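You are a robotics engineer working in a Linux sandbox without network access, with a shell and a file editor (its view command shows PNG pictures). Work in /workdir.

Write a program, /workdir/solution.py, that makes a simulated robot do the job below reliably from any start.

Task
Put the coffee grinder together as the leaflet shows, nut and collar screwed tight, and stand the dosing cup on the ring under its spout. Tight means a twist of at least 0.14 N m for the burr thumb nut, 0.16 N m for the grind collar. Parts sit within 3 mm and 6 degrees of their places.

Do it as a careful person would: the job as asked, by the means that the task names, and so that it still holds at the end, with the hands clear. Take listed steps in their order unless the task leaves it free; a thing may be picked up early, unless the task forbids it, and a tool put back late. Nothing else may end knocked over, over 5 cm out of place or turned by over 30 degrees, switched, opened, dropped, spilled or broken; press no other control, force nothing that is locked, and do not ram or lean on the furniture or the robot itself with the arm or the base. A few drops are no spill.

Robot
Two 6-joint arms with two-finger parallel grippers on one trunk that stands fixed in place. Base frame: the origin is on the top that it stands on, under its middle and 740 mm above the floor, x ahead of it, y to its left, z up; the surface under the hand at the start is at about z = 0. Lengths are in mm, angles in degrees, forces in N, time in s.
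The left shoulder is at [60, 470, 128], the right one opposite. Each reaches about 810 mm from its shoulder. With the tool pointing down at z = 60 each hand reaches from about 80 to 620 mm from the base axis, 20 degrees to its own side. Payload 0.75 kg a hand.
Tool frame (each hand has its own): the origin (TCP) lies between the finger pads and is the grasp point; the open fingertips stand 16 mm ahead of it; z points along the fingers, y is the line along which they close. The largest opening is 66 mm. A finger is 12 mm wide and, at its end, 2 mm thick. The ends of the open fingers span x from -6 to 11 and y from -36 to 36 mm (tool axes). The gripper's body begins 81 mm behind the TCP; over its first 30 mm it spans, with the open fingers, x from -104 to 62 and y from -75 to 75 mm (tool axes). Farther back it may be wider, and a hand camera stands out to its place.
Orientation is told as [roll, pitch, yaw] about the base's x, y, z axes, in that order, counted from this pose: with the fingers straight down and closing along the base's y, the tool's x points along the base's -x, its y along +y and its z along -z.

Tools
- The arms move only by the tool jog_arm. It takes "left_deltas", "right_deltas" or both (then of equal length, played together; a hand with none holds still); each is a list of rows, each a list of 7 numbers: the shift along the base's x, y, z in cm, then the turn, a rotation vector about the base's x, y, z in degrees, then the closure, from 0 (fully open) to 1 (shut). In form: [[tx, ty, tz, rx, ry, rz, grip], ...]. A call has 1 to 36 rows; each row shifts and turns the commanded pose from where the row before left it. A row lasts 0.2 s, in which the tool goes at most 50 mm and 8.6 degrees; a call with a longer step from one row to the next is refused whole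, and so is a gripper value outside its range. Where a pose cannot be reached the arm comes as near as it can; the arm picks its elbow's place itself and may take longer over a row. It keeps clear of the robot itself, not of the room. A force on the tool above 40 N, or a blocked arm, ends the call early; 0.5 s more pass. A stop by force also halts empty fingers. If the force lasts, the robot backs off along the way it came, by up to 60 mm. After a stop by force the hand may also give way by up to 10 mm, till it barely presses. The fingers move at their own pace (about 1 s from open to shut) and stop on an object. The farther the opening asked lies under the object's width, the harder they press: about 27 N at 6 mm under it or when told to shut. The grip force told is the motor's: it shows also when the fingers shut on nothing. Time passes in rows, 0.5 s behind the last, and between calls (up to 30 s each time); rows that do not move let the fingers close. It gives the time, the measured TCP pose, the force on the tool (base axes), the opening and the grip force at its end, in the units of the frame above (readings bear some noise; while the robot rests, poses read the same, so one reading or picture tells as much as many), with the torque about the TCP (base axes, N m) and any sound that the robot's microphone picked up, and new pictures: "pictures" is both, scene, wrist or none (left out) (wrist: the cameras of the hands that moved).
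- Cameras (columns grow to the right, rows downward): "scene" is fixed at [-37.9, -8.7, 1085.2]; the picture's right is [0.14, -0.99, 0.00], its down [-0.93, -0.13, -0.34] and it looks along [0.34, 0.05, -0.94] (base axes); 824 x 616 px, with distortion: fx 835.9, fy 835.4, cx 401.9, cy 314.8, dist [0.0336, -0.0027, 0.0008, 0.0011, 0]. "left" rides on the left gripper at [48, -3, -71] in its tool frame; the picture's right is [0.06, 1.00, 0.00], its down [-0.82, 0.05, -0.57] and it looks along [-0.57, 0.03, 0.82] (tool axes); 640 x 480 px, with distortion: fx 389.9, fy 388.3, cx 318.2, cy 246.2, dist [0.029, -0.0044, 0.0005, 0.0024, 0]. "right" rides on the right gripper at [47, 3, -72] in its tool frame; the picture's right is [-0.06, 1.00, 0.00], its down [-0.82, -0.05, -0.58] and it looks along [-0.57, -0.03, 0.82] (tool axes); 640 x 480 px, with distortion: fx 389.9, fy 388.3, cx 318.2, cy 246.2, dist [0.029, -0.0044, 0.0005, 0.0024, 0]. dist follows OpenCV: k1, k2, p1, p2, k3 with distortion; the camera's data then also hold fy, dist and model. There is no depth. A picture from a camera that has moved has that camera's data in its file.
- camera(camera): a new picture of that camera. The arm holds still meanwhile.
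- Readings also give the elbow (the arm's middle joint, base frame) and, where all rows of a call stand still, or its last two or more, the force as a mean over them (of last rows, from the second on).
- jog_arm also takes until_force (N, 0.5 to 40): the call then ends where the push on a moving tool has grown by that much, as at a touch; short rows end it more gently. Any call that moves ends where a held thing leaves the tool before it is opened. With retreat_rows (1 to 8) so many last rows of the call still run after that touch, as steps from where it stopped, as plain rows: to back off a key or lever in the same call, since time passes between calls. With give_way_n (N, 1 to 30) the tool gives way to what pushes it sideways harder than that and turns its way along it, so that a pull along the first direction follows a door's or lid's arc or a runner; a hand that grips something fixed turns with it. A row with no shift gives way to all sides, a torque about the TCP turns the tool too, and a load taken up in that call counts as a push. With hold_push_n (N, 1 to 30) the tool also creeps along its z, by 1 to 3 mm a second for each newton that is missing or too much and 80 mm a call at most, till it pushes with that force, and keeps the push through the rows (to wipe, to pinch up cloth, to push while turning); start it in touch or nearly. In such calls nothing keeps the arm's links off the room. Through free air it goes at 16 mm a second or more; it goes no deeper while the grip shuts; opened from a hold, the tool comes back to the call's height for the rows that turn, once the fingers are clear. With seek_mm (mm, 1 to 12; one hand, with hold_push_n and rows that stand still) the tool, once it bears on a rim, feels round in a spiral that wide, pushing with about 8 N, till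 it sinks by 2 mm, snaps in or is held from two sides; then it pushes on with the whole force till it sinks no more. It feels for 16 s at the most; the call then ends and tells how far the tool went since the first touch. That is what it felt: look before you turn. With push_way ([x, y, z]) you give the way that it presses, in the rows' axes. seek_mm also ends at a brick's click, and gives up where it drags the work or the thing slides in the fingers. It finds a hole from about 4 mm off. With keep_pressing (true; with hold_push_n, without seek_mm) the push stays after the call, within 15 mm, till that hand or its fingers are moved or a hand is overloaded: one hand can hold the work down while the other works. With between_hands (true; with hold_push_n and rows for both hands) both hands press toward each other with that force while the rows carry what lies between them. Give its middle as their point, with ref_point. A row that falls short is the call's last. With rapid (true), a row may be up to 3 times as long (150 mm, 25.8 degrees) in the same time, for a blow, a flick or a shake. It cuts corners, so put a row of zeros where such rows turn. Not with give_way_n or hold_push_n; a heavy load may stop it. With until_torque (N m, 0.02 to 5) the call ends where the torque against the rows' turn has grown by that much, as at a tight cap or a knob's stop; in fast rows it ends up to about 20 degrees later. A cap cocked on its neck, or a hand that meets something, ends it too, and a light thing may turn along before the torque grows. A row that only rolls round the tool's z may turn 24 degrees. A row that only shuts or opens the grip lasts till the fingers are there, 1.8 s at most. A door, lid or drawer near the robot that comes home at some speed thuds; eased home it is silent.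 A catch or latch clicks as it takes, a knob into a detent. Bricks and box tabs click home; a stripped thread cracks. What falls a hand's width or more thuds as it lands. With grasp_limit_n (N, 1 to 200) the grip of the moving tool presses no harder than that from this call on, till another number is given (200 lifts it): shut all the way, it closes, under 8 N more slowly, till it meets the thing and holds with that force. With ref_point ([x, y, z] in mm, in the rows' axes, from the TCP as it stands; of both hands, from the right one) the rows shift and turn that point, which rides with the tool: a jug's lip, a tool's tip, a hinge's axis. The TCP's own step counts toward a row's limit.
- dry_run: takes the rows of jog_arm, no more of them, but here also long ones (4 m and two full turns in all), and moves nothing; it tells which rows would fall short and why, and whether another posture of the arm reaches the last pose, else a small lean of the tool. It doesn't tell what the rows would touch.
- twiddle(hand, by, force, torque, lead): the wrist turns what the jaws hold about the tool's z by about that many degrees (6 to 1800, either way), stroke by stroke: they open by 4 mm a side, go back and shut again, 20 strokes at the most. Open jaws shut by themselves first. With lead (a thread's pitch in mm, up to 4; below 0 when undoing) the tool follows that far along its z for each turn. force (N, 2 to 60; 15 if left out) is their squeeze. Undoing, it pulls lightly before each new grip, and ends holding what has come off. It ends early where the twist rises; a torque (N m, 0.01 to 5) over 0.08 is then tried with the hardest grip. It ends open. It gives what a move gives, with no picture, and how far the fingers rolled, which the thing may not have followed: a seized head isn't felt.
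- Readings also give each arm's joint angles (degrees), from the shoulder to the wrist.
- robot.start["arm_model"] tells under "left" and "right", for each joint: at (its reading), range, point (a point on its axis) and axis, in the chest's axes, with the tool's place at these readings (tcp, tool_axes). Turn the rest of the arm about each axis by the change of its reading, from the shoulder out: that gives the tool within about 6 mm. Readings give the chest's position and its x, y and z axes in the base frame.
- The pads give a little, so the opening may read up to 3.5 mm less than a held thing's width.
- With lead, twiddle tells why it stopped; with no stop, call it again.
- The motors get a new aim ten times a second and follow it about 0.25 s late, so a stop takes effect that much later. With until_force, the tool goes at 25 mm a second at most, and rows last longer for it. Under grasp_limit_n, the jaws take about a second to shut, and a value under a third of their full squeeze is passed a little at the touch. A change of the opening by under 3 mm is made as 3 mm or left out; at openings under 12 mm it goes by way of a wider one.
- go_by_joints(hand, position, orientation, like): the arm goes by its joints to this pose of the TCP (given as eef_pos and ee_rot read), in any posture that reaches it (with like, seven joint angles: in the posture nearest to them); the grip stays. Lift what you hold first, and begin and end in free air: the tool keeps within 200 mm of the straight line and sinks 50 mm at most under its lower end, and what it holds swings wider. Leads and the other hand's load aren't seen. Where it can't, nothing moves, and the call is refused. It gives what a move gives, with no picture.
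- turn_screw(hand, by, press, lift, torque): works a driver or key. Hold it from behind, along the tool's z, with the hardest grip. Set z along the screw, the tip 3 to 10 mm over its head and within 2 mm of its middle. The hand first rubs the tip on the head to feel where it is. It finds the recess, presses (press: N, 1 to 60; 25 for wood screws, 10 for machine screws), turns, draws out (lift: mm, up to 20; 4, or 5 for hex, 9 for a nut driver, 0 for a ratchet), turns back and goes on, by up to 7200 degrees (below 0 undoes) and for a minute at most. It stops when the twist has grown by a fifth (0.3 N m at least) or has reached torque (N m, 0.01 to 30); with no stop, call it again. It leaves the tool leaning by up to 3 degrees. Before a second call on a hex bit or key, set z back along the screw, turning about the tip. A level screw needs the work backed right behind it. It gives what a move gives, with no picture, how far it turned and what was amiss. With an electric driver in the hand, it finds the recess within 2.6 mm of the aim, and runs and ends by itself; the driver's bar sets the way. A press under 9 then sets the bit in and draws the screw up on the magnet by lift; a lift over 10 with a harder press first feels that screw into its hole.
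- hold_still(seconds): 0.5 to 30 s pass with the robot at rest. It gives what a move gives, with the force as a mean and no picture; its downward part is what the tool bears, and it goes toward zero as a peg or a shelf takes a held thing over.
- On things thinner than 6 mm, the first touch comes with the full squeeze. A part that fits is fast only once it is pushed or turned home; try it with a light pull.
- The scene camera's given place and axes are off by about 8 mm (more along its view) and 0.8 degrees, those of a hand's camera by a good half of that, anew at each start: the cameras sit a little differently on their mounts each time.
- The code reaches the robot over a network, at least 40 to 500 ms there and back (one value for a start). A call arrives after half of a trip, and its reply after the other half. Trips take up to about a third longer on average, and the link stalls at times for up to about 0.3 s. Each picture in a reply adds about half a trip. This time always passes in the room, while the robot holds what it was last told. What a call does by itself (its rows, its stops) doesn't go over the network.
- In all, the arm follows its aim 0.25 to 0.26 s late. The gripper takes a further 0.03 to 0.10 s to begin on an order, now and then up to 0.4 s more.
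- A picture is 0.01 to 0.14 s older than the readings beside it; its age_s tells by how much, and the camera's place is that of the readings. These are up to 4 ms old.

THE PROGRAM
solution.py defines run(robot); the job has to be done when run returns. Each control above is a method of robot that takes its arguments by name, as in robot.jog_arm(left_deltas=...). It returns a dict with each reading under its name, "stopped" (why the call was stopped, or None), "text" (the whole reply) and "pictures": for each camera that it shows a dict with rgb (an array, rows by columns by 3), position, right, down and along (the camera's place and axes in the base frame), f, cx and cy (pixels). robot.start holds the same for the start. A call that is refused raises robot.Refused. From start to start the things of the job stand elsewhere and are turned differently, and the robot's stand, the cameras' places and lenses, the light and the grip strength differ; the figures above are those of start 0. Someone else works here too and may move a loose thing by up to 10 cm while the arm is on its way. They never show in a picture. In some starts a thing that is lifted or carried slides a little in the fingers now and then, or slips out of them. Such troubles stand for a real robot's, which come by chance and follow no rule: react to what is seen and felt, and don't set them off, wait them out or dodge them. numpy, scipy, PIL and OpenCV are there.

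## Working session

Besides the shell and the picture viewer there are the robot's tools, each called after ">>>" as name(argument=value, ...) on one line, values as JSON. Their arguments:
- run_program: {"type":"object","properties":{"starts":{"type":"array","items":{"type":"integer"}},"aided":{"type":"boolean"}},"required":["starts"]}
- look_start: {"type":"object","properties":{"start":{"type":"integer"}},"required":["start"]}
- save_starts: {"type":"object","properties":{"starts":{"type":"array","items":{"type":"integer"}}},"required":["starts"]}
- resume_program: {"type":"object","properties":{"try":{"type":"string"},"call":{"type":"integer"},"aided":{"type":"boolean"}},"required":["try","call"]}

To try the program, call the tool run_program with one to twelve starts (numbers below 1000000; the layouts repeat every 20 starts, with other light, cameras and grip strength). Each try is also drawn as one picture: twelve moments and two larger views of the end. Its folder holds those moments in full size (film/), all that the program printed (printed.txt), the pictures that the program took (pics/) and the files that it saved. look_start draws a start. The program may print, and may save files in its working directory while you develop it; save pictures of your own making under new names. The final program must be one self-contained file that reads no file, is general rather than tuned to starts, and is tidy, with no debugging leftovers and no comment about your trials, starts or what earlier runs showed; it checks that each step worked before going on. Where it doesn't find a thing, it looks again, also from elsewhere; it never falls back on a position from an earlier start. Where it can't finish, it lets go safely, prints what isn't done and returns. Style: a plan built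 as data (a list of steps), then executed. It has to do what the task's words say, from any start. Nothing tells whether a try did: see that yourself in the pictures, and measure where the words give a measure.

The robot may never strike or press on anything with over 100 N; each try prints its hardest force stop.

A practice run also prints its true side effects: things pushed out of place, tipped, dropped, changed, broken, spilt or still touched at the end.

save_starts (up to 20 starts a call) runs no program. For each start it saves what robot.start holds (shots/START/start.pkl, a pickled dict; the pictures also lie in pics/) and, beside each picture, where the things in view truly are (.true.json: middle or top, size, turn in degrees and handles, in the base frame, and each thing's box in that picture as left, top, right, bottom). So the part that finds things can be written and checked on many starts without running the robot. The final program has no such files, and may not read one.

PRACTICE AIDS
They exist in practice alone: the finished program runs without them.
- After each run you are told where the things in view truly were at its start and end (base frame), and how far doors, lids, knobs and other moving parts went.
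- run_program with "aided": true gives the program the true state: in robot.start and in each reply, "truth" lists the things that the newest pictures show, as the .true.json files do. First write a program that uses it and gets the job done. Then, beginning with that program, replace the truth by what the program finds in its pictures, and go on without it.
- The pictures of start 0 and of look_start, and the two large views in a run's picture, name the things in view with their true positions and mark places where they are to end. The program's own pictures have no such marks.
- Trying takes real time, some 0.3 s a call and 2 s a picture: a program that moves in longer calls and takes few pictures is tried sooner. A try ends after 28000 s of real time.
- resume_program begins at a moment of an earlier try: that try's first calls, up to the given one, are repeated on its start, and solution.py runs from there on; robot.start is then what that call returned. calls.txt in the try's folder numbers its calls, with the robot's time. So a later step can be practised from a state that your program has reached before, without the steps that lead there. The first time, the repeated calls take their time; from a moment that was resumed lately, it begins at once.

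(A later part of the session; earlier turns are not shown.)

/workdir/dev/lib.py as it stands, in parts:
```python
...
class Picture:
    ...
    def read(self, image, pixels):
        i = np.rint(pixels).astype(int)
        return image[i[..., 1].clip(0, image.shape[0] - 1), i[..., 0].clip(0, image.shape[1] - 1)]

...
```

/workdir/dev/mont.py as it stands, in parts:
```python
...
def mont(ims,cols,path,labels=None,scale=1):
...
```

```bash
cd /workdir; cat exp/lab.py exp/rec.py exp/run.py mk.sh lg.sh build.py; cat dev/t0.py dev/v.py dev/mont.py
```

```text
GRIP = dict(spring=17, cone=24, nut=8.5, ring=25.5, collar=44, hopper=56, lid=17, cup=46)
WIDE = dict(spring=9.8, cone=18, nut=20, ring=58, collar=57.8, hopper=58, lid=18, cup=54)
def gpose(t): return shift([*t['centre'][:2], 0]) @ turn(Z, t['yaw']) @ shift([0, 29, 0])
def truth(cell, thing):
    c = apply(cell.world.pose(thing.place, cell.joints), thing.shape.centre); T = [t for t in cell.reply.get('truth') or [] if KIND.get(t['name']) == thing.kind]
    if not T: return 'unseen'
    t = min(T, key=lambda t: norm(c - t['centre'])); g = [t for t in (cell.robot.start.get('truth') or []) + cell.reply['truth'] if t['name'] == 'coffee grinder']
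    rel = apply(inv(gpose(g[-1])), t['centre']) if g else c * 0 + 999
    return 'T: est-true %s tilt %s yaw %s inG %s' % ((c - t['centre']).round(1), t['tilt'], t.get('yaw'), rel.round(1) if norm(rel[:2]) < 100 else '')
def park(cell, h):
    arm = cell.arms[h]; arm.travel(arm.rig.joints(tool_pose([230, 440 * SIDE[h], 260], -10 * SIDE[h], 0)))
def setup(rec):
    cell = Cell(rec); W = cell.world
    for t in rec.start['truth']:
        if t['name'] == 'coffee grinder': cell.grinder = Thing('grinder', Grinder()).put(gpose(t), spread(10, .2, .2, 5)); W.things.append(cell.grinder)
        elif t['name'] in KIND: W.things.append(Thing(KIND[t['name']], SHAPES[KIND[t['name']]]).put(shift([*t['centre'][:2], 0]), spread(8, .2, .2, .01)))
        elif t['name'] == 'spring block': W.things.append(Thing('block', Box([0, 0, 8], [75, 22, 8], 1)).put(shift([*t['centre'][:2], 0]) @ turn(Z, t['yaw']), STANDING))
        else: W.things.append(Thing('leaflet', Box([0, 30, 133], [210, 66, 133], 1)).put(shift([*t['centre'][:2], 0]) @ turn(Z, t['yaw']), STANDING))
    for h in SIDE: park(cell, h)
    G = cell.grinder
    for h, arm in cell.arms.items():
        fp = Place(Fingers(0), np.eye(4), spread(.02, .02, .02, .02), h)
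        for w in (66, 20):
            arm.set_opening(w); pic = cell.picture(arm); pic.free[:] = 1; seen, cov = W.expect(pic, fp)
            fit = locate(pic, Fingers(arm.opening), [shift(d * Z) @ seen for d in ((-12, -6, 0, 6, 12) if fp not in W.slots else (0,))], cov, keep=5)
            note(h, 'fingers', fit.support); W.record(pic, fp, fit); W.adjust()
        arm.set_opening(66); target = apply(G.place.pose, 120 * Z)
        for d, yaws, tilts in ((330, (0, 15, -15), (10, 20, 30, 0)), (280, (55, 40), (0, 20, 35)), (280, (-55, -40), (0, 20, 35)), (230, (0, 15), (45, 35)), (200, (0, 20, -20), (-15, 0, 10, 20, 30))):
            qs = viewpoints(arm, target, d, yaws, tilts)
            if not qs: note('no view', d); continue
            arm.travel(qs[0]); fit, = cell.look(arm, G); note(h, 'grinder', fit and (round(fit.support, 2), round(fit.surprise, 1)))
        park(cell, h)
    return cell
def keep(cell, name):
    r, cell.robot = cell.robot, None; pickle.dump(cell, open(name + '.pkl', 'wb')); cell.robot = r; note('KEPT', name, 'call', r.n + getattr(cell, 'n0', 0), 't', cell.reply['t'])
def restore(rec, path, n0=0):
    cell = pickle.load(open('/workdir/runs/' + path + '.pkl', 'rb')); cell.robot = rec; cell.reply = {**cell.reply, **rec.start}; cell.n0 = n0
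    for h, a in cell.arms.items():
        if not hasattr(a, 'anchored'): a.__init__(h, cell); a.closure = 1 - a.opening / 66
    return cell
def pick(cell, thing, arm, tilt, force=200):
    try: return pick1(cell, thing, arm, tilt, force)
    except Trouble as e:
        if str(e) != 'lost': raise
    arm.glide(shift(120 * Z) @ arm.tool); arm.set_opening(66); park(cell, arm.hand); r = cell.call('jog_arm', **{arm.hand + '_deltas': [[0] * 7]}, pictures='both')
    t = min([t for t in r['truth'] if KIND.get(t['name']) == thing.kind and t['centre'][2] < 60], key=lambda t: norm(t['centre'] - thing.place.pose[:3, 3])); note('REFOUND', t)
    thing.put(shift([*t['centre'][:2], 0]), spread(8, .2, .2, .01)); pick1(cell, thing, arm, tilt, force)
def pick1(cell, thing, arm, tilt, force=200):
    W = cell.world; k = thing.kind; opening = min(66, WIDE[k] + 20)
    point = lambda: apply(thing.place.pose, GRIP[k] * Z)
    cost, yaw = best_yaw(arm, point(), tilt, 60, opening, [thing]); note('PICK', k, arm.hand, tilt, yaw - bearing(point() - arm.rig.shoulder))
    arm.set_opening(66)
    for dy, back in ((50, 190), (0, 150)):
        qs = viewpoints(arm, apply(thing.place.pose, thing.shape.centre), back + WIDE[k] / 2, [yaw - bearing(point() - arm.rig.shoulder) + d for d in (dy, -dy, 0)], (tilt, 10, 20))
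        if qs: arm.travel(qs[0]); fit, = cell.look(arm, thing); note('  view', fit and (round(fit.support, 2), round(fit.surprise, 1)), thing.place.pose[:3, 3], truth(cell, thing))
    arm.set_opening(opening)
    up = thing.shape.height - GRIP[k] + 14
    arm.travel(arm.rig.joints(pinch_pose(point() + (up + 20) * Z, yaw, tilt)))
    arm.settle(pinch_pose(point() + up * Z, yaw, tilt), PINCH, 1.5, 3)
    fit, = cell.look(arm, thing); note('  hover', fit and (round(fit.support, 2), round(fit.surprise, 1)), thing.place.pose[:3, 3])
    if not fit: raise Trouble('lost')
    arm.glide(pinch_pose(point(), yaw, tilt), 8); arm.settle(pinch_pose(point(), yaw, tilt), PINCH, .7, 1.)
    fit, = cell.look(arm, thing); note('  at', fit and (round(fit.support, 2), round(fit.surprise, 1)), apply(inv(arm.tool), point()))
    arm.set_opening(0, grasp_limit_n=force); note('  width', arm.opening, arm.reading('gripper_force'))
    held = inv(arm.tool) @ thing.place.pose @ turn(Z, bearing(arm.tool[:3, 1]) - 90 - bearing(thing.place.pose[:3, 0])); held = shift([0, -apply(held, GRIP[k] * Z)[1], 0]) @ held
    thing.put(held, np.array([.6, .25, .7, .6 * DEG, 1 * DEG, 1e-4]), arm.hand)
    arm.glide(shift(60 * Z) @ arm.tool, 10)
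    fit, = cell.look(arm, thing); note('  held', fit and (round(fit.support, 2), round(fit.surprise, 1)), log(inv(held) @ thing.place.pose) / [1, 1, 1, DEG, DEG, DEG], arm.opening, truth(cell, thing))
def carry_pose(thing, foot, yaw):
    "tool pose that stands the held thing upright on foot with the tool's yaw as given"
    held = thing.place.pose; T = inv(held); y = T[:3, 1]
    return shift(foot) @ turn(Z, yaw + 90 - bearing(y)) @ T
def watch(cell, h, target):
    arm = cell.arms[h]
    for d in (260, 300, 340):
        qs = viewpoints(arm, target, d, (0, 15, -15), (45, 35, 25, 15))
        if qs: arm.travel(qs[0]); return True
def state(cell, arm, thing, tag):
    foot = apply(inv(cell.grinder.place.pose) @ arm.tool @ thing.place.pose, 0 * Z)
    note('  ', tag, 'foot', foot, 'F', np.array(arm.reading('force')), 'lag', (arm.aim - arm.q) / DEG, 'w', arm.opening, cell.reply['stopped'])
def bring(cell, thing, arm, tilt, seat, rim, both=True):
    "hover just above rim height over seat (grinder frame)"
    G = cell.grinder; k = thing.kind; at = lambda z: apply(G.place.pose, [*seat[:2], z])
    cost, yaw = best_yaw(arm, at(max(seat[2] + GRIP[k], 155)), tilt, rim - seat[2] + 35, min(66, WIDE[k] + 8), [thing], 1); note('BRING', k, yaw - bearing(at(0) - arm.rig.shoulder))
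    arm.travel(arm.rig.joints(carry_pose(thing, at(max(rim, 165) + 25), yaw)))
    other = cell.arms[opposite(arm.hand)]
    if both: watch(cell, other.hand, at(rim + 10))
    foot = lambda: thing.place.pose[:3, 3]
    arm.glide(carry_pose(thing, at(rim + 7), yaw), 8); arm.settle(carry_pose(thing, at(rim + 7), yaw), foot(), 1.5, 2)
    for a in (arm, other) if both else (arm,):
        old = thing.place.pose; fits = cell.look(a, G, thing)
        note('  look', a.hand, [f and (round(f.support, 2), round(f.surprise, 1), f.count) for f in fits], log(inv(old) @ thing.place.pose) / [1, 1, 1, DEG, DEG, DEG], truth(cell, thing))
    arm.settle(carry_pose(thing, at(rim + 2.5), yaw), foot(), .45, 1.)
    return yaw, at
def lower(cell, thing, arm, yaw, at, heights):
    for z in heights:
        q = arm.rig.joints(carry_pose(thing, at(z), yaw)); arm.play([arm.lead(q, q - arm.q)] * 2, 4); state(cell, arm, thing, z)
def release(cell, thing, arm, seat, up=40):
    k = thing.kind; arm.set_opening(min(66, WIDE[k] + 7))
    thing.put(cell.grinder.place.pose @ shift(seat), spread(1, 3, 2, .01)); thing.fitted = True
    arm.glide(shift(up * Z) @ arm.tool, 8); arm.set_opening(66)
    for a in cell.arms.values():
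        fit, = cell.look(a, thing); note('  placed', a.hand, fit and (round(fit.support, 2), round(fit.surprise, 1)), apply(inv(cell.grinder.place.pose), thing.place.pose[:3, 3]), truth(cell, thing))
def things(cell, kind): return [t for t in cell.world.things if t.kind == kind and not t.fitted]

def tail(cell): return [l for l in cell.reply['text'].split('\n') if not l.startswith(('left', 'right', 'chest', 't:'))]
def seek(cell, thing, arm, width=5, push=8, rows=10, **kw):
    t = cell.reply['t']; arm.play([arm.aim] * rows, hold_push_n=push, seek_mm=width, push_way=[0, 0, -1], **kw); note('  SEEK', cell.reply['t'] - t, tail(cell), [k for k in cell.reply if not k.startswith(('left', 'right', 'chest'))])
    arm.aim, arm.anchored = (arm.q if cell.reply['stopped'] else arm.lead(arm.q, 0)), False; state(cell, arm, thing, 'seek')
def brief(r): return [l for l in r['text'].split('\n') if not l.startswith(('left_', 'right_', 'chest', 't:'))]
def regrip(cell, thing, arm, tilt, height, opening, rise=40, yaw=None):
    point = apply(thing.place.pose, height * Z)
    if yaw is None: cost, yaw = best_yaw(arm, point, tilt, rise, opening, [thing], 1)
    else: yaw += bearing(point - arm.rig.shoulder)
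    arm.set_opening(opening); arm.travel(arm.rig.joints(pinch_pose(point + rise * Z, yaw, tilt)))
    fits = cell.look(arm, cell.grinder, thing); note('  regrip look', [f and (round(f.support, 2), round(f.surprise, 1), f.count) for f in fits], apply(inv(cell.grinder.place.pose), thing.place.pose[:3, 3]), truth(cell, thing))
    point = apply(thing.place.pose, height * Z); point[:2] = cell.grinder.place.pose[:2, 3]
    arm.glide(pinch_pose(point, yaw, tilt), 8); arm.settle(pinch_pose(point, yaw, tilt), PINCH, .7, 1.); return yaw
def tz(arm): return float(np.array(arm.reading('ft_torque')) @ arm.tool[:3, 2])
def where(cell, arm, p=PINCH): return apply(inv(cell.grinder.place.pose) @ arm.tool, p)

def arc(arm, point, yaw0, yaw1, tilt, step=8):
    qs = np.array([arm.rig.joints(pinch_pose(point, y, tilt)) for y in np.linspace(yaw0, yaw1, 1 + max(1, int(np.ceil(abs(yaw1 - yaw0) / step))))])
    return [arm.lead(q, d) for q, d in zip(qs[1:], np.diff(qs, axis=0))]
def pull(cell, arm, rise=8):
    z = arm.tool[2, 3]; q = arm.rig.joints(shift(rise * Z) @ arm.tool); arm.play([arm.lead(q, q - arm.q)] * 3, 4)
    note('  PULL rose', arm.tool[2, 3] - z, where(cell, arm), np.array(arm.reading('mean force')), arm.opening, brief(cell.reply)[1:]); return arm.tool[2, 3] - z
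def toward(arm, pose):
    q = arm.rig.joints(pose); arm.play([arm.lead(q, q - arm.q)] * 3, 4)
import sys, pickle, time, traceback, os
np.set_printoptions(precision=2, suppress=True, linewidth=200)
LOG = open("log.txt", "w")
def note(*a):
    print(*[round(float(x), 2) if isinstance(x, (float, np.floating)) else x for x in a], file=LOG, flush=True)
class Recorder:
    def __init__(s, robot):
        s.robot, s.start, s.Refused, s.calls, s.t0, s.n = robot, robot.start, robot.Refused, [], time.time(), 0
    def __getattr__(s, name):
        def f(**kw):
            t = time.time(); r = getattr(s.robot, name)(**kw); s.n += 1
            q = dict(r); q["pictures"] = {k: dict(v, rgb=cv2.imencode(".png", v["rgb"], [cv2.IMWRITE_PNG_COMPRESSION, 1])[1]) for k, v in (r.get("pictures") or {}).items()}
            s.calls.append(dict(name=name, kw=kw, r=q, real=time.time() - t))
            return r
        return f
    def save(s):
        pickle.dump((s.start, s.calls), open("log.pkl", "wb"))
KIND = {"burr spring": "spring", "cone burr": "cone", "burr thumb nut": "nut", "ring burr": "ring", "grind collar": "collar", "bean hopper": "hopper", "hopper lid": "lid", "dosing cup": "cup"}
def run(robot):
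    rec = Recorder(robot)
    try:
        go(rec)
    except Exception:
        note(traceback.format_exc()); print(traceback.format_exc()[-400:])
    finally:
        note("real", time.time() - rec.t0, "calls", rec.n); rec.save()
#!/bin/sh
# mk.sh eN : dev build; solution.py becomes a stub that imports dev/cur.py (so state can be pickled)
cd /workdir; python3 build.py exp/rec.py exp/run.py exp/lab.py exp/$1.py && mv solution.py dev/cur.py && (cd /tmp; python3 -B -c "import sys;sys.path.insert(0,'/workdir/dev');import cur")
printf 'import sys\nsys.path.insert(0, "/workdir/dev")\nfrom cur import run\n' > solution.py
#!/bin/sh
cat /workdir/runs/$1*/log.txt | tr -s ' ' | sed 's/np.float64//g;s/((/(/g;s/), /, /g' | cut -c1-${2:-200}
"build.py [exp.py]: concatenates src/*.py to lib.py and to solution.py (with an experiment appended, if given)"
import sys,glob
src=''.join(open(f).read() for f in sorted(glob.glob('/workdir/src/*.py')))
open('/workdir/dev/lib.py','w').write(src)
if len(sys.argv)>1:
    extra='' if sys.argv[1]=='final' else ''.join('\n\n'+open(f).read() for f in sys.argv[1:])
    open('/workdir/solution.py','w').write(src+extra)
import sys,pickle,time;sys.path.insert(0,'/workdir/dev')
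from lib import *
from mont import mont
np.set_printoptions(precision=2,suppress=True,linewidth=190)
def readq(r,h):
    T=frame(Rotation.from_euler('xyz',r[h+'_ee_rot'],degrees=True).as_matrix()@np.diag([-1.,1,-1]),np.array(r[h+'_eef_pos'])-[60,470*SIDE[h],127.9]);return posture(T)
def show(pic,shape,pose,others=(),size=380,whole=False,im=None):
    L=visible_edges(shape,pose,others);uv=imaged(pic,pose,L)[0]
    if whole or not len(uv):c=np.array([320,240]);w=640
    else:c=(uv.max(0)+uv.min(0))/2;w=min(max((uv.max(0)-uv.min(0)).max()*1.25,40),640)
    k=size/w;M=np.array([[-k,0,size/2+k*c[0]],[0,-k,size/2+k*c[1]]])
    im=cv2.warpAffine((255*(pic.rgb[...,::-1]/255.)**.7).astype(np.uint8),M,(size,size),flags=cv2.INTER_CUBIC)
    for u,ok in zip(uv@M[:,:2].T+M[:,2],pic.usable(uv)):cv2.circle(im,tuple(np.rint(u*8).astype(int).tolist()),7,(255,0,255) if ok else (0,200,255),-1,cv2.LINE_AA,3)
    return im
def gpose(t): return shift([*t['centre'][:2],0])@turn(Z,t['yaw'])@shift([0,29,0])
def loadlog(run):
    s,C=pickle.load(open(run+'/log.pkl','rb'))
    last=s
    for c in C:
        c['r']=last={**last,'truth':None,**c['r']}
        for p in c['r']['pictures'].values():p['rgb']=cv2.imdecode(p['rgb'],1)
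    return s,C
def picof(W,r,h):
    pic=Picture(r['pictures'][h],h,{k:readq(r,k) for k in SIDE})
    for hull in Fingers(r[h+'_width']).hulls():pic.hide(apply(inv(W.rigs[h].mount),hull),4)
    return pic
"v.py run idx... : montage of the pictures of a run (rotated upright), by picture index"
from t0 import *
import glob
run=glob.glob('/workdir/runs/'+sys.argv[1]+'*')[0];s,C=loadlog(run);P=[(i+1,h,p) for i,c in enumerate(C) for h,p in c['r']['pictures'].items()]
if len(sys.argv)==2: print([(k,i,h[0]) for k,(i,h,p) in enumerate(P)])
else:
    z=float(sys.argv[2]);idx=[int(a) for a in sys.argv[3:]];ims=[]
    for k in idx:
        im=P[k][2]['rgb'][::-1,::-1,::-1];H,W=im.shape[:2];w,h=int(W/z/2),int(H/z/2);cy=H//2+(30 if z>1.2 else 0);im=im[cy-h:cy+h,W//2-w:W//2+w]
        ims.append(cv2.resize((255*(im/255.)**.75).astype(np.uint8),(512,384),interpolation=cv2.INTER_CUBIC))
    mont(ims,3,'/workdir/pics/a.png',labels=['%d c%d %s'%(k,P[k][0],P[k][1]) for k in idx])
import cv2,numpy as np,sys,pickle
def mont(ims,cols,path,labels=None,scale=1):
    h=max(i.shape[0] for i in ims); w=max(i.shape[1] for i in ims)
    out=[]
    for k,im in enumerate(ims):
        o=np.zeros((h,w,3),np.uint8); o[:im.shape[0],:im.shape[1]]=im
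        if scale!=1:o=cv2.resize(o,None,fx=scale,fy=scale,interpolation=cv2.INTER_AREA if scale<1 else cv2.INTER_CUBIC)
        cv2.putText(o,str(labels[k] if labels else k),(4,16),0,.5,(0,255,255),1)
        out.append(o)
    while len(out)%cols: out.append(np.zeros_like(out[0]))
    cv2.imwrite(path,np.vstack([np.hstack(out[i:i+cols]) for i in range(0,len(out),cols)]))
```

View /workdir/start0/pics/000_scene.png

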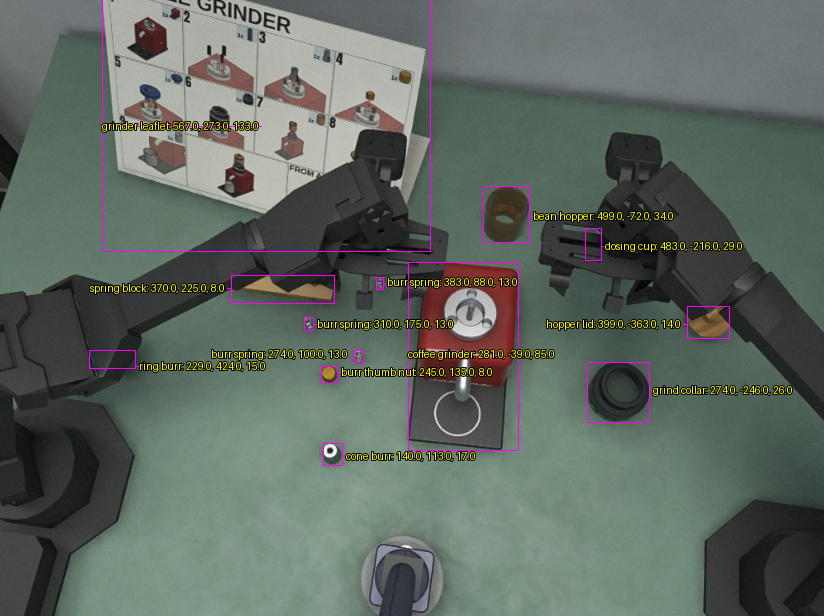

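```bash
cd /workdir; for e in 8 9 10 11 12 13; do echo "## e$e"; cat exp/e$e.py; done; ls shots/0 shots/0/pics; python3 - <<'E'
import json,glob
print(open(glob.glob('/workdir/shots/0/pics/*scene*.true.json')[0]).read()[:2500])
E
```

```text
## e8
def pull(cell, arm, rise=8):
    z = arm.tool[2, 3]; q = arm.rig.joints(shift(rise * Z) @ arm.tool); arm.play([arm.lead(q, q - arm.q)] * 3, 4)
    note('  PULL rose', arm.tool[2, 3] - z, where(cell, arm), np.array(arm.reading('mean force')), arm.opening, brief(cell.reply)[1:]); return arm.tool[2, 3] - z
def go(rec):
    cell = restore(rec, '015_start0/nuthover', 220); L = cell.arms['left']; G = cell.grinder; R = cell.arms['right']
    t = [t for t in cell.world.things if t.kind == 'nut'][0]; L.closure = 1
    foot = lambda: t.place.pose[:3, 3]; b = bearing(G.place.pose[:3, 3] - L.rig.shoulder); tilt = between(L.tool[:3, 2], -Z)
    for off in (3, 2, 1.2, 0):
        L.play([L.lead(L.rig.joints(shift(25 * Z) @ L.tool), 0)], 8); L.anchor()
        at = lambda z: apply(G.place.pose, [off, 0, z]); yaw = b + 45
        L.glide(carry_pose(t, at(180), yaw)); cell.look(L, G, t); L.settle(carry_pose(t, at(172), yaw), foot(), .4, 1.)
        state(cell, L, t, 'OFF %s' % off); cell.picture(R); note('  ', truth(cell, t))
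        L.play([L.aim] * 10, hold_push_n=5, push_way=[0, 0, -1]); note(brief(cell.reply)[1:]); state(cell, L, t, 'push'); cell.picture(R); note('  ', truth(cell, t))
        T = L.tool; c = apply(T @ t.place.pose, 0 * Z); qs = np.array([L.rig.joints(shift(c) @ turn(Z, -a) @ shift(-c) @ T) for a in np.linspace(0, 90, 13)])
        L.aim = L.lead(qs[0], -L.rig.joints(shift(Z) @ T) + qs[0])
        L.play([L.lead(q, d) for q, d in zip(qs[1:], np.diff(qs, axis=0))], hold_push_n=4, push_way=[0, 0, -1]); note(brief(cell.reply)[1:], tz(L)); state(cell, L, t, 'turned'); cell.picture(R); note('  ', truth(cell, t))
        L.aim = L.lead(L.q, -L.rig.joints(shift(Z) @ L.tool) + L.q)
        rose = pull(cell, L, 12); cell.picture(R); note('  ', truth(cell, t))
        if rose < 3: break
    keep(cell, 'caught'); L.set_opening(30); t.put(G.place.pose @ shift(168 * Z), spread(1, 1, 1, .01))
    L.play([L.lead(L.rig.joints(shift(40 * Z) @ L.tool), 0)], 8); L.anchor(); yaw0 = regrip(cell, t, L, 30, 8, 30, yaw=55); total = 90; keep(cell, 'tilted')
    for k in range(26):
        point = apply(G.place.pose, (8 + max(161, 168.3 - total / 288)) * Z)
        if k:
            L.set_opening(30); L.play(arc(L, point, yaw0 - 110, yaw0, 30)); miss = where(cell, L); L.settle(pinch_pose(point, yaw0, 30), PINCH, .9, 1.3)
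        else: miss = 0
        L.set_opening(0); out = []; pos = []
        for y in (0, 55):
            L.play(arc(L, point, yaw0 - y, yaw0 - y - 55, 30)); out.append(tz(L)); pos.append(where(cell, L)); total += 55
        note(k, total, 'back', miss, 'tz', np.array(out), *pos, L.opening, np.array(L.reading('force')))
        if k % 3 == 0 or total > 2050: cell.picture(R); note('  ', truth(cell, t), [x for x in cell.reply['truth'] if 'coffee' in x['name']][0]['centre'])
        if total > 2400: break
    L.set_opening(30); L.glide(shift(50 * Z) @ L.tool); L.set_opening(66); t.put(G.place.pose @ shift(161 * Z), spread(1, 1, 1, .01)); t.fitted = True; park(cell, 'left'); park(cell, 'right'); keep(cell, 'nut')
## e9
def go(rec):
    cell = restore(rec, '015_start0/nuthover', 220); L = cell.arms['left']; G = cell.grinder; R = cell.arms['right']
    t = [t for t in cell.world.things if t.kind == 'nut'][0]; L.closure = 1
    foot = lambda: t.place.pose[:3, 3]; b = bearing(G.place.pose[:3, 3] - L.rig.shoulder)
    for way in (turn(Z, 20)[:3, 0], turn(Z, 110)[:3, 0], turn(Z, 200)[:3, 0]):
        L.play([L.lead(L.rig.joints(shift(25 * Z) @ L.tool), 0)], 8); L.anchor()
        at = lambda off, z: apply(G.place.pose, off * way + z * Z); yaw = b
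        L.glide(carry_pose(t, at(2.6, 180), yaw)); cell.look(L, G, t); L.settle(carry_pose(t, at(2.6, 172), yaw), foot(), .4, 1.)
        state(cell, L, t, 'WAY %s' % way)
        for off, z in [(2.6, 170), (2.6, 168), (2.6, 166)] + [(o, 166) for o in (2.2, 1.8, 1.4, 1, .5, 0, -1, -2, -3, 0)]:
            toward(L, carry_pose(t, at(off, z), yaw)); p = apply(inv(G.place.pose) @ L.tool, foot()); cell.picture(R)
            note(off, z, 'at', p @ way, p @ np.cross(Z, way), p[2], np.array(L.reading('force')), truth(cell, t)[2:], brief(cell.reply))
        if pull(cell, L, 12) < 3: break
## e10
def go(rec):
    cell = restore(rec, '017_start0/grip', 458); L = cell.arms['left']; G = cell.grinder; R = cell.arms['right']
    R.aim = R.lead(R.q, 0); R.anchored = False; R.set_opening(30); R.play([R.lead(R.rig.joints(shift(50 * Z) @ R.tool), 0)], 10); R.set_opening(66)
    t = [t for t in cell.world.things if t.kind == 'nut'][0]; t.put(G.place.pose @ shift(161 * Z), spread(1, 1, 1, .01)); t.fitted = True
    park(cell, 'right'); keep(cell, 'nut')
    t = things(cell, 'ring')[0]; pick(cell, t, L, 20); seat = 138.8 * Z
    yaw, at = bring(cell, t, L, 20, seat, 176); keep(cell, 'ringhover'); foot = lambda: t.place.pose[:3, 3]
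    L.glide(carry_pose(t, at(151), yaw), 5); cell.look(L, G, t); L.settle(carry_pose(t, at(148.5), yaw), foot(), .5, 1); state(cell, L, t, 'over'); cell.picture(R); note(truth(cell, t))
    seek(cell, t, L, 4, 4); cell.picture(R); note(truth(cell, t))
    release(cell, t, L, seat); park(cell, 'left'); keep(cell, 'ring')
    t = things(cell, 'collar')[0]; pick(cell, t, R, 0); seat = 143 * Z
    yaw, at = bring(cell, t, R, 0, seat, 172); keep(cell, 'collarhover')
    R.glide(carry_pose(t, at(151), yaw), 5); cell.look(R, G, t); R.settle(carry_pose(t, at(148.5), yaw), foot(), .5, 1); state(cell, R, t, 'over'); cell.picture(L); note(truth(cell, t))
    for z in (146, 143, 140, 137):
        toward(R, carry_pose(t, at(z), yaw)); state(cell, R, t, z); cell.picture(L); note(truth(cell, t))
    keep(cell, 'collaron')
## e11
def go(rec):
    cell = restore(rec, '021_start0/ring', 500); L = cell.arms['left']; G = cell.grinder; R = cell.arms['right']
    t = things(cell, 'collar')[0]; pick(cell, t, R, 15); seat = 143 * Z; foot = lambda: t.place.pose[:3, 3]
    yaw, at = bring(cell, t, R, 15, seat, 176); keep(cell, 'collarhover'); yaw += 50
    R.glide(carry_pose(t, at(180), yaw)); R.settle(carry_pose(t, at(179), yaw), foot(), .8, 1.5)
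    R.glide(carry_pose(t, at(151), yaw), 5); R.settle(carry_pose(t, at(148.5), yaw), foot(), .5, 1); state(cell, R, t, 'over'); cell.picture(L); note(truth(cell, t))
    for z in (146, 143, 140, 137, 134):
        toward(R, carry_pose(t, at(z), yaw)); state(cell, R, t, z); cell.picture(L); note(truth(cell, t))
        if where(cell, R, foot())[2] > z + 4: break
    keep(cell, 'collaron'); z = where(cell, R, foot())[2]
    for k in range(4):
        qs = np.array([R.rig.joints(carry_pose(t, at(z - 4), yaw - a)) for a in np.linspace(0, 30, 5)]); yaw -= 30
        R.play([R.lead(q, d) for q, d in zip(qs[1:], np.diff(qs, axis=0))]); state(cell, R, t, 'turn %.2f' % tz(R)); cell.picture(L); note(truth(cell, t), brief(cell.reply)[1:])
    keep(cell, 'collarturned'); pull(cell, R, 10); cell.picture(L); note(truth(cell, t))
## e12
def go(rec):
    cell = restore(rec, '022_start0/collarturned', 541); L = cell.arms['left']; G = cell.grinder; R = cell.arms['right']
    t = things(cell, 'collar')[0]; R.set_opening(66); t.put(G.place.pose @ shift(141 * Z), spread(.5, 1, .5, .01)); R.glide(shift(25 * Z) @ R.tool, 8)
    yaw0 = regrip(cell, t, R, 0, 44, 66, rise=18, yaw=140); total = 120; z = 141 + 44; tight = 0
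    for k in range(14):
        point = apply(G.place.pose, z * Z)
        if k: R.set_opening(66); R.play(arc(R, point, yaw0 - 280, yaw0, 0)); miss = where(cell, R); R.settle(pinch_pose(point, yaw0, 0), PINCH, .9, 1.3)
        else: miss = 0
        R.set_opening(0, grasp_limit_n=15); out = []; z0 = where(cell, R)[2]
        for y in range(0, 280, 40):
            R.play(arc(R, apply(G.place.pose, where(cell, R)[2] * Z), yaw0 - y, yaw0 - y - 40, 0)); out.append(tz(R)); total += 40
            if abs(out[-1]) > .2: tight += 1; cell.picture(L); note('  ', out[-1], where(cell, R), truth(cell, t), brief(cell.reply))
            if tight == 3: break
        note(k, total, 'back', miss, 'tz', np.array(out), where(cell, R), R.opening, R.reading('gripper_force'), np.array(R.reading('force'))); z += where(cell, R)[2] - z0
        cell.picture(L); note('  ', truth(cell, t), [(x['centre'], x['yaw']) for x in cell.reply['truth'] if 'coffee' in x['name'] or 'ring burr' in x['name']])
        if tight == 3: break
        keep(cell, 'stroke%d' % k)
    keep(cell, 'tight')
## e13
def go(rec):
    cell = restore(rec, '022_start0/collarturned', 541); L = cell.arms['left']; G = cell.grinder; R = cell.arms['right']
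    t = things(cell, 'collar')[0]; R.set_opening(66); t.put(G.place.pose @ shift(141 * Z), spread(.5, 1, .5, .01)); R.glide(shift(25 * Z) @ R.tool, 8); park(cell, 'right'); park(cell, 'left')
    yaw0 = regrip(cell, t, L, 30, 44.5, 66, rise=18, yaw=55); watch(cell, 'right', apply(G.place.pose, 160 * Z)); total = 120; tight = 0
    for k in range(11):
        point = apply(G.place.pose, (141.5 + 44.5 - total / 240) * Z)
        if k: L.set_opening(66); L.play(arc(L, point, yaw0 - 110, yaw0, 30)); miss = where(cell, L); L.settle(pinch_pose(point, yaw0, 30), PINCH, .9, 1.3)
        else: miss = 0
        L.set_opening(0, grasp_limit_n=13 if k % 2 else 20); out = [tz(L)]; lag = []; mz = []; far = 0
        for y in range(0, 110, 10):
            L.play(arc(L, point, yaw0 - y, yaw0 - y - 10, 30, 5)); out.append(tz(L)); total += 10; lag.append((L.aim - L.q)[5] / DEG); mz.append(L.reading('ft_torque')[2]); far = max(far, norm(where(cell, L)[:2]))
            if out[-1] < -.45: tight = 1; break
        note(k, total, 'back', miss, 'far', far, where(cell, L), L.opening); note('   tz', np.array(out)); note('   mz', np.array(mz)); note('   lag', np.array(lag))
        cell.picture(R); note('  ', truth(cell, t), [(x['centre'], x['yaw']) for x in cell.reply['truth'] if 'coffee' in x['name']])
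        if tight: break
    L.set_opening(66); L.glide(shift(30 * Z) @ L.tool, 8); t.put(G.place.pose @ shift(137 * Z), spread(.5, 1, .5, .01)); t.fitted = True; park(cell, 'left'); keep(cell, 'tight')
    for kind, tilt, z, rim in (('hopper', 25, 176.5, 189), ('lid', 30, 237.5, 245)):
        t = things(cell, kind)[0]; pick(cell, t, R, tilt, 15); seat = z * Z; foot = lambda: t.place.pose[:3, 3]
        yaw, at = bring(cell, t, R, tilt, seat, rim); keep(cell, kind + 'hover')
        for h in (rim - 3, rim - 7, z - 3, z - 6):
            toward(R, carry_pose(t, at(h), yaw)); state(cell, R, t, h); cell.picture(L); note(truth(cell, t))
        release(cell, t, R, seat); park(cell, 'left'); keep(cell, kind)
shots/0:
pics
start.pkl

shots/0/pics:
000_left.json
000_left.png
000_left.true.json
000_right.json
000_right.png
000_right.true.json
000_scene.json
000_scene.png
000_scene.true.json
{"time_s": 0.0, "things": [{"name": "coffee grinder", "centre": [281.0, -39.0, 85.0], "size": [124.0, 214.0, 170.0], "yaw": -88.0, "tilt": 0, "foot_top_z": [0.0, 170.0], "box": [408, 262, 518, 450]}, {"name": "burr spring", "centre": [383.0, 88.0, 13.0], "size": [10.0, 10.0, 26.0], "yaw": 110.0, "tilt": 0, "foot_top_z": [0.0, 26.0], "box": [376, 277, 383, 289]}, {"name": "burr spring", "centre": [274.0, 100.0, 13.0], "size": [10.0, 10.0, 26.0], "yaw": 157.0, "tilt": 0, "foot_top_z": [0.0, 26.0], "box": [354, 350, 363, 362]}, {"name": "burr spring", "centre": [310.0, 175.0, 13.0], "size": [10.0, 10.0, 26.0], "yaw": 147.0, "tilt": 0, "foot_top_z": [0.0, 26.0], "box": [304, 317, 313, 330]}, {"name": "cone burr", "centre": [140.0, 113.0, 17.0], "size": [26.0, 26.0, 34.0], "yaw": 33.0, "tilt": 0, "foot_top_z": [0.0, 34.0], "box": [323, 443, 342, 465]}, {"name": "ring burr", "centre": [229.0, 424.0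, 15.0], "size": [58.0, 58.0, 30.0], "yaw": -87.0, "tilt": 0, "foot_top_z": [0.0, 30.0], "box": [89, 350, 135, 368]}, {"name": "bean hopper", "centre": [499.0, -72.0, 34.0], "size": [58.0, 58.0, 68.0], "yaw": 159.0, "tilt": 0, "foot_top_z": [0.0, 68.0], "box": [483, 186, 529, 242]}, {"name": "hopper lid", "centre": [399.0, -363.0, 14.0], "size": [58.0, 58.0, 28.0], "yaw": 127.0, "tilt": 0, "foot_top_z": [0.0, 28.0], "box": [687, 306, 729, 338]}, {"name": "dosing cup", "centre": [483.0, -216.0, 29.0], "size": [54.0, 54.0, 58.0], "yaw": 134.0, "tilt": 0, "foot_top_z": [0.0, 58.0], "box": [585, 228, 601, 260]}, {"name": "burr thumb nut", "centre": [245.0, 135.0, 8.0], "size": [20.0, 20.0, 15.0], "yaw": -128.0, "tilt": 0, "foot_top_z": [0.0, 15.0], "box": [321, 366, 337, 383]}, {"name": "grind collar", "centre": [274.0, -246.0, 26.0], "size": [73.0, 73.0, 52.0], "yaw": -84.0, "tilt": 0, "foot_top_z": [0.0, 52.0], "box": [587, 362, 649, 422]}, {"name": "spring block", "centre": [370.0, 225.0, 8.0], "size": [150.0, 44.0, 16.0], "yaw": -90.0, "tilt": 0, "foot_top_z": [0.0, 16.0], "box": [231, 275, 334, 303]}, {"name": "grinder leaflet", "centre": [567.0, 273.0, 133.0], "size": [420.0, 193.0, 265.0], "yaw": -100.0, "tilt": 0, "foot_top_z": [0.0, 265.0], "box": [102, -4, 430, 251]}]}
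```

```bash
cd /workdir; ls runs/024_start0 runs/024_start0/pics | head -30; du -sh runs; df -h /workdir | tail -1; for r in 016 017 019 020; do echo "== $r"; ./lg.sh $r 210 | tail -22; done
```

```text
runs/024_start0:
calls.txt
film
film.png
hopper.pkl
hopperhover.pkl
lid.pkl
lidhover.pkl
log.pkl
log.txt
pics
printed.txt
solution.py
tight.pkl

runs/024_start0/pics:
606_left.json
606_left.png
613_left.json
613_left.png
632_right.json
632_right.png
654_right.json
654_right.png
669_right.json
669_right.png
689_right.json
689_right.png
706_right.json
706_right.png
1.3G	runs
/dev/vda        252G  4.0G   78G   5% /
== 016
stroke 9 [ 0.24 0.33 171.37] 0.0 -149.26 0.0
 tz [-0.04 -0.04 -0.05 -0.03 0.01 -0.01 -0.01 0.03 -0.06 0.02] lag 0.01 [ -0.68 -0.19 173.23] [2.8, 3.6, -0.9] ["right joints allow a turn about the tool's z of: [20.0, -320.0]"]
 3000 T: est-true [22.1 -1.6 7.8] tilt 0 yaw -168.0 inG [ -0.4 -0.9 168. ]
KEPT seated call 442 t 727.4
 more 154.21 -0.01 0.11 ["right joints allow a turn about the tool's z of: [20.0, -330.0]"]
 more 158.21 -0.05 0.11 ["right joints allow a turn about the tool's z of: [10.0, -330.0]"]
 more 162.41 0.0 -0.09 ["right joints allow a turn about the tool's z of: [10.0, -330.0]"]
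 more 166.49 0.02 -0.16 ["right joints allow a turn about the tool's z of: [0.0, -340.0]"]
 T: est-true [22.1 -1.6 7.8] tilt 0 yaw -168.0 inG [ -0.4 -0.9 168. ]
 more 170.33 -0.03 -0.0 ["right joints allow a turn about the tool's z of: [0.0, -340.0]"]
 more 174.62 0.01 -0.3 ["right joints allow a turn about the tool's z of: [0.0, -350.0]"]
 more 175.0 -0.04 -0.38 ['right hand out of reach, approached as far as the arm can: row 1 (row 1: joint 6 at its end (1 is at the shoulder); short by 0.0 mm and 3.0 degrees)', "right joints allow a turn about 
 more 175.2 0.04 -0.38 ['right hand out of reach, approached as far as the arm can: row 1 (row 1: joint 6 at its end (1 is at the shoulder); short by 1.0 mm and 4.0 degrees)', "right joints allow a turn about t
 T: est-true [22.1 -1.6 7.8] tilt 0 yaw -168.0 inG [ -0.4 -0.9 168. ]
 more 175.29 -0.01 -0.38 ['right hand out of reach, approached as far as the arm can: row 1 (row 1: joint 6 at its end (1 is at the shoulder); short by 1.0 mm and 4.0 degrees)', "right joints allow a turn about
 more 175.23 0.02 -0.38 ['right hand out of reach, approached as far as the arm can: row 1 (row 1: joint 6 at its end (1 is at the shoulder); short by 1.0 mm and 4.0 degrees)', "right joints allow a turn about 
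 more 175.21 -0.01 -0.38 ['right hand out of reach, approached as far as the arm can: row 1 (row 1: joint 6 at its end (1 is at the shoulder); short by 1.0 mm and 4.0 degrees)', "right joints allow a turn about
 more 175.23 -0.0 -0.38 ['right hand out of reach, approached as far as the arm can: row 1 (row 1: joint 6 at its end (1 is at the shoulder); short by 1.0 mm and 4.0 degrees)', "right joints allow a turn about 
 T: est-true [22.1 -1.6 7.8] tilt 0 yaw -168.0 inG [ -0.4 -0.9 168. ]
 more 175.29 0.02 -0.38 ['right hand out of reach, approached as far as the arm can: row 1 (row 1: joint 6 at its end (1 is at the shoulder); short by 1.0 mm and 4.0 degrees)', "right joints allow a turn about 
 more 175.33 0.02 -0.38 ['right hand out of reach, approached as far as the arm can: row 1 (row 1: joint 6 at its end (1 is at the shoulder); short by 1.0 mm and 4.0 degrees)', "right joints allow a turn about 
real 477.62 calls 223
== 017
41 6.46 tz -0.2 lag [-0.13 -2.57 0.04 -0.1 0.01 1.17] [ -1.17 0.85 168.37] 18.9 [ 0.09 1.07 -1.91] []
42 9.75 tz -0.17 lag [-0.13 -2.49 -0.07 -0.07 0.04 0.87] [ -0.88 0.7 168.47] 18.9 [ 2.14 3.64 -0.12] []
43 13.05 tz -0.14 lag [-0.15 -2.54 0.06 -0.06 -0.15 0.55] [ -0.78 0.45 168.67] 19.2 [-2.32 -2.52 -5.86] []
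44 16.14 tz -0.19 lag [-0.15 -2.2 -0.52 -0.05 0.4 0.44] [ -0.65 0.47 168.66] 19.2 [4.56 7.55 1.02] []
45 18.81 tz -0.17 lag [-0.14 -2.16 -0.57 -0.03 0.32 0.75] [ -0.14 0.34 168.76] 18.9 [-1.02 -0.52 -2.28] []
46 21.91 tz -0.13 lag [-0.15 -2.19 -0.5 -0.02 0.18 0.64] [ 0.05 0.12 168.86] 18.9 [-1.32 -1.11 -2.76] []
47 24.7 tz -0.1 lag [-0.17 -2.27 -0.34 -0.01 0.01 0.83] [ 0.04 0.02 168.96] 18.9 [-1.14 -1.4 -3.23] []
48 27.83 tz -0.14 lag [-0.1 -2.26 -0.36 -0.18 0. 0.68] [ 0.08 -0.11 168.98] 18.9 [ 5.68 11.32 1.58] []
 T: est-true [0.8 0.3 1. ] tilt 0 yaw -164.0 inG [ -0. -1. 168.]
49 30.71 tz -0.16 lag [-0.21 -2.28 -0.3 0.09 -0.05 0.79] [ 0.1 -0.04 169.05] 18.9 [4.97 9.47 0.42] []
50 33.44 tz -0.18 lag [-0.15 -2.29 -0.29 -0.07 -0.04 1.04] [ 0.04 -0.03 169.07] 18.9 [ 6.29 12.32 1.75] []
51 36.52 tz -0.24 lag [-0.25 -2.22 -0.38 0.19 0.07 0.95] [ 0.02 0.06 169.13] 18.9 [3.29 5.81 0.43] []
52 39.33 tz -0.21 lag [-0.17 -2.21 -0.35 0.04 0.06 1.12] [ 0.06 0.18 169.35] 18.9 [4.7 8.55 0.16] []
53 42.28 tz -0.19 lag [-0.13 -2.26 -0.28 -0.03 -0.01 1.16] [ 0.12 0.31 169.36] 19.2 [ 4.21 7.59 -0.05] []
54 45.48 tz -0.17 lag [-0.14 -2.2 -0.34 -0.02 0.03 0.95] [ 0.14 0.16 169.56] 19.2 [-2.86 -4.41 -4.19] []
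55 48.52 tz -0.11 lag [-0.09 -2.25 -0.28 -0.08 -0.01 0.9 ] [ 0.19 0.41 169.47] 18.9 [4.64 8.64 0.89] []
56 51.7 tz -0.13 lag [-0.2 -2.28 -0.21 0.23 -0.04 0.71] [ 0.18 0.64 169.52] 18.9 [ 0.02 0.22 -2.77] []
 T: est-true [0.8 0.3 1. ] tilt 0 yaw -165.0 inG [ -0. -1. 168.]
57 54.39 tz -0.14 lag [-0.09 -2.31 -0.14 0.03 -0.08 1. ] [ 0.22 0.89 169.65] 18.9 [4.39 8.65 0.4 ] []
58 57.71 tz -0.2 lag [-0.13 -2.35 -0.04 0.13 -0.19 0.68] [ 0.27 0.88 169.74] 18.9 [0.37 0.17 0.03] []
59 60.4 tz -0.18 lag [-0.13 -2.35 -0.02 0.08 -0.22 0.97] [ 0.22 0.67 169.85] 18.9 [ 0.34 0.1 -0.79] []
real 181.11 calls 78
== 019
-1 166 at 0.03 -1.08 167.95 [ 4.5 -5.2 -0.8] est-true [ 0.4 0.7 -0.4] tilt 0 yaw -168.0 inG [ -0. -1. 176.] ["right joints allow a turn about the tool's z of: [170.0, -180.0]"]
-2 166 at 0.09 -0.86 167.86 [ 1.5 -1.2 8.2] est-true [ 0.4 0.8 -0.6] tilt 0 yaw -169.0 inG [ -0. -1. 176.] ["right joints allow a turn about the tool's z of: [170.0, -180.0]"]
-3 166 at 0.16 -0.98 167.85 [ 2.1 -0.7 8. ] est-true [ 0.5 0.7 -0.6] tilt 0 yaw -168.0 inG [ -0. -1. 176.] ["right joints allow a turn about the tool's z of: [170.0, -180.0]"]
0 166 at 0.1 -1.09 167.85 [-3.5 5.1 2.7] est-true [ 0.6 0.4 -0.6] tilt 0 yaw -169.0 inG [ -0. -1. 176.] ["right joints allow a turn about the tool's z of: [170.0, -180.0]"]
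 PULL rose 11.5 [ 2.32 0.4 189.61] [-0.43 1.48 -5.57] 18.9 []
 settle 4 [-0.14 0.25 -1.08]
 WAY [-0.94 -0.34 0. ] foot [ -2.7 -1.02 170.92] F [-3.1 4.7 -5.3] lag [ 0.18 -1.35 -1.04 -0.13 0.31 0.16] w 18.9 None
2.6 170 at 1.96 -0.57 169.82 [ 6.9 -11.9 2.4] est-true [ 0.6 0.7 -0.6] tilt 0 yaw -169.0 inG [ -3.1 -1.9 178. ] ["right joints allow a turn about the tool's z of: [170.0, -180.0]"]
2.6 168 at 1.98 -0.24 169.32 [ 6. -13.6 2.5] est-true [ 0.4 0.5 -1.1] tilt 0 yaw -169.0 inG [ -3.1 -1.9 178. ] ["right joints allow a turn about the tool's z of: [170.0, -180.0]"]
2.6 166 at 1.9 0.38 169.22 [-3.9 8.3 0. ] est-true [ 0.9 0.1 -1.3] tilt 0 yaw -169.0 inG [ -3.1 -2.9 178. ] ["right joints allow a turn about the tool's z of: [170.0, -180.0]"]
2.2 166 at 1.76 0.4 169.22 [-4.8 9.9 -2.5] est-true [ 1. 1. -1.3] tilt 0 yaw -168.0 inG [ -2.1 -2.9 178. ] ["right joints allow a turn about the tool's z of: [170.0, -180.0]"]
1.8 166 at 1.72 0.35 169.22 [-2.4 3.7 4.5] est-true [ 1.1 0.9 -1.3] tilt 0 yaw -168.0 inG [ -2.1 -2.9 178. ] ["right joints allow a turn about the tool's z of: [170.0, -180.0]"]
1.4 166 at 0.6 -0.28 168.42 [-1.6 3.9 6.2] est-true [ 0. 1.2 -0.1] tilt 0 yaw -161.0 inG [ -0. -1. 176.] ["right joints allow a turn about the tool's z of: [170.0, -180.0]"]
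1 166 at 0.64 -0.23 168.42 [-2.4 8.3 -0.3] est-true [-0. 1.2 -0.1] tilt 0 yaw -161.0 inG [ -0. -1. 176.] ["right joints allow a turn about the tool's z of: [170.0, -180.0]"]
0.5 166 at 0.64 -0.33 168.41 [-3.3 8.7 2.7] est-true [ 0.1 2.2 -0.1] tilt 0 yaw -161.0 inG [ 1. -1. 176.] ["right joints allow a turn about the tool's z of: [170.0, -180.0]"]
0 166 at 0.55 -0.29 168.51 [-6.1 14. -0.4] est-true [0.1 2.1 0. ] tilt 0 yaw -161.0 inG [ -0. -1. 176.] ["right joints allow a turn about the tool's z of: [170.0, -180.0]"]
-1 166 at 0.59 -0.24 168.51 [-8.1 18.1 -2.4] est-true [0. 2.1 0. ] tilt 0 yaw -161.0 inG [ -0. -1. 176.] ["right joints allow a turn about the tool's z of: [170.0, -180.0]"]
-2 166 at -1.04 0.53 168.61 [-8.5 18.3 -1.8] est-true [-0.1 1.2 -0.8] tilt 1 yaw -161.0 inG [ 1. -1. 177.] ["right joints allow a turn about the tool's z of: [170.0, -180.0]"]
-3 166 at -1.53 0.48 168.91 [-2.9 5.2 10.5] est-true [ 0.1 1.9 -0.6] tilt 1 yaw -161.0 inG [ 1. -1. 177.] ["right joints allow a turn about the tool's z of: [170.0, -180.0]"]
0 166 at 0.54 -0.18 168.32 [ 3.5 -8.9 1.6] est-true [-0. 2.1 -0.2] tilt 0 yaw -161.0 inG [ -0. -1. 176.] ["right joints allow a turn about the tool's z of: [170.0, -180.0]"]
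 PULL rose 10.31 [ -0.19 -0.14 188.8 ] [ 0.5 -0.16 -5.97] 18.9 []
real 253.6 calls 106
== 020
PICK ring left 20 -75.0
Traceback (most recent call last):
 File "/workdir/dev/cur.py", line 985, in run
 go(rec)
 ~~^^^^^
 File "/workdir/dev/cur.py", line 1128, in go
 t = things(cell, 'ring')[0]; pick(cell, t, L, 20); seat = 138.8 * Z
 ~~~~^^^^^^^^^^^^^^^^
 File "/workdir/dev/cur.py", line 1033, in pick
 try: return pick1(cell, thing, arm, tilt, force)
 ~~~~~^^^^^^^^^^^^^^^^^^^^^^^^^^^^^^^
 File "/workdir/dev/cur.py", line 1046, in pick1
 if qs: arm.travel(qs[0]); fit, = cell.look(arm, thing); note(' view', fit and (round(fit.support, 2, round(fit.surprise, 1), thing.place.pose[:3, 3], truth(cell, thing))
 ~~~~~~~~~~^^^^^^^
 File "/workdir/dev/cur.py", line 849, in travel
 self.move(self.room().route(self.q, goal))
 ~~~~~~~~~^^^^^^^^^^^^^^^^^^^^^^^^^^^^^^^^^
 File "/workdir/dev/cur.py", line 840, in move
 raise Trouble(f"the {self.hand} arm stopped: {stopped}")
cur.Trouble: the left arm stopped: out of reach

real 9.68 calls 8
```

```bash
cd /workdir; python3 - <<'E'
import sys;sys.path.insert(0,'dev')
from mont import *
ims=[cv2.imread(f'shots/{i}/pics/000_scene.png') for i in range(20)]
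mont([cv2.resize(i,(400,300),interpolation=cv2.INTER_AREA) for i in ims],5,'pics/a.png')
E
```

```text
(no output)
```

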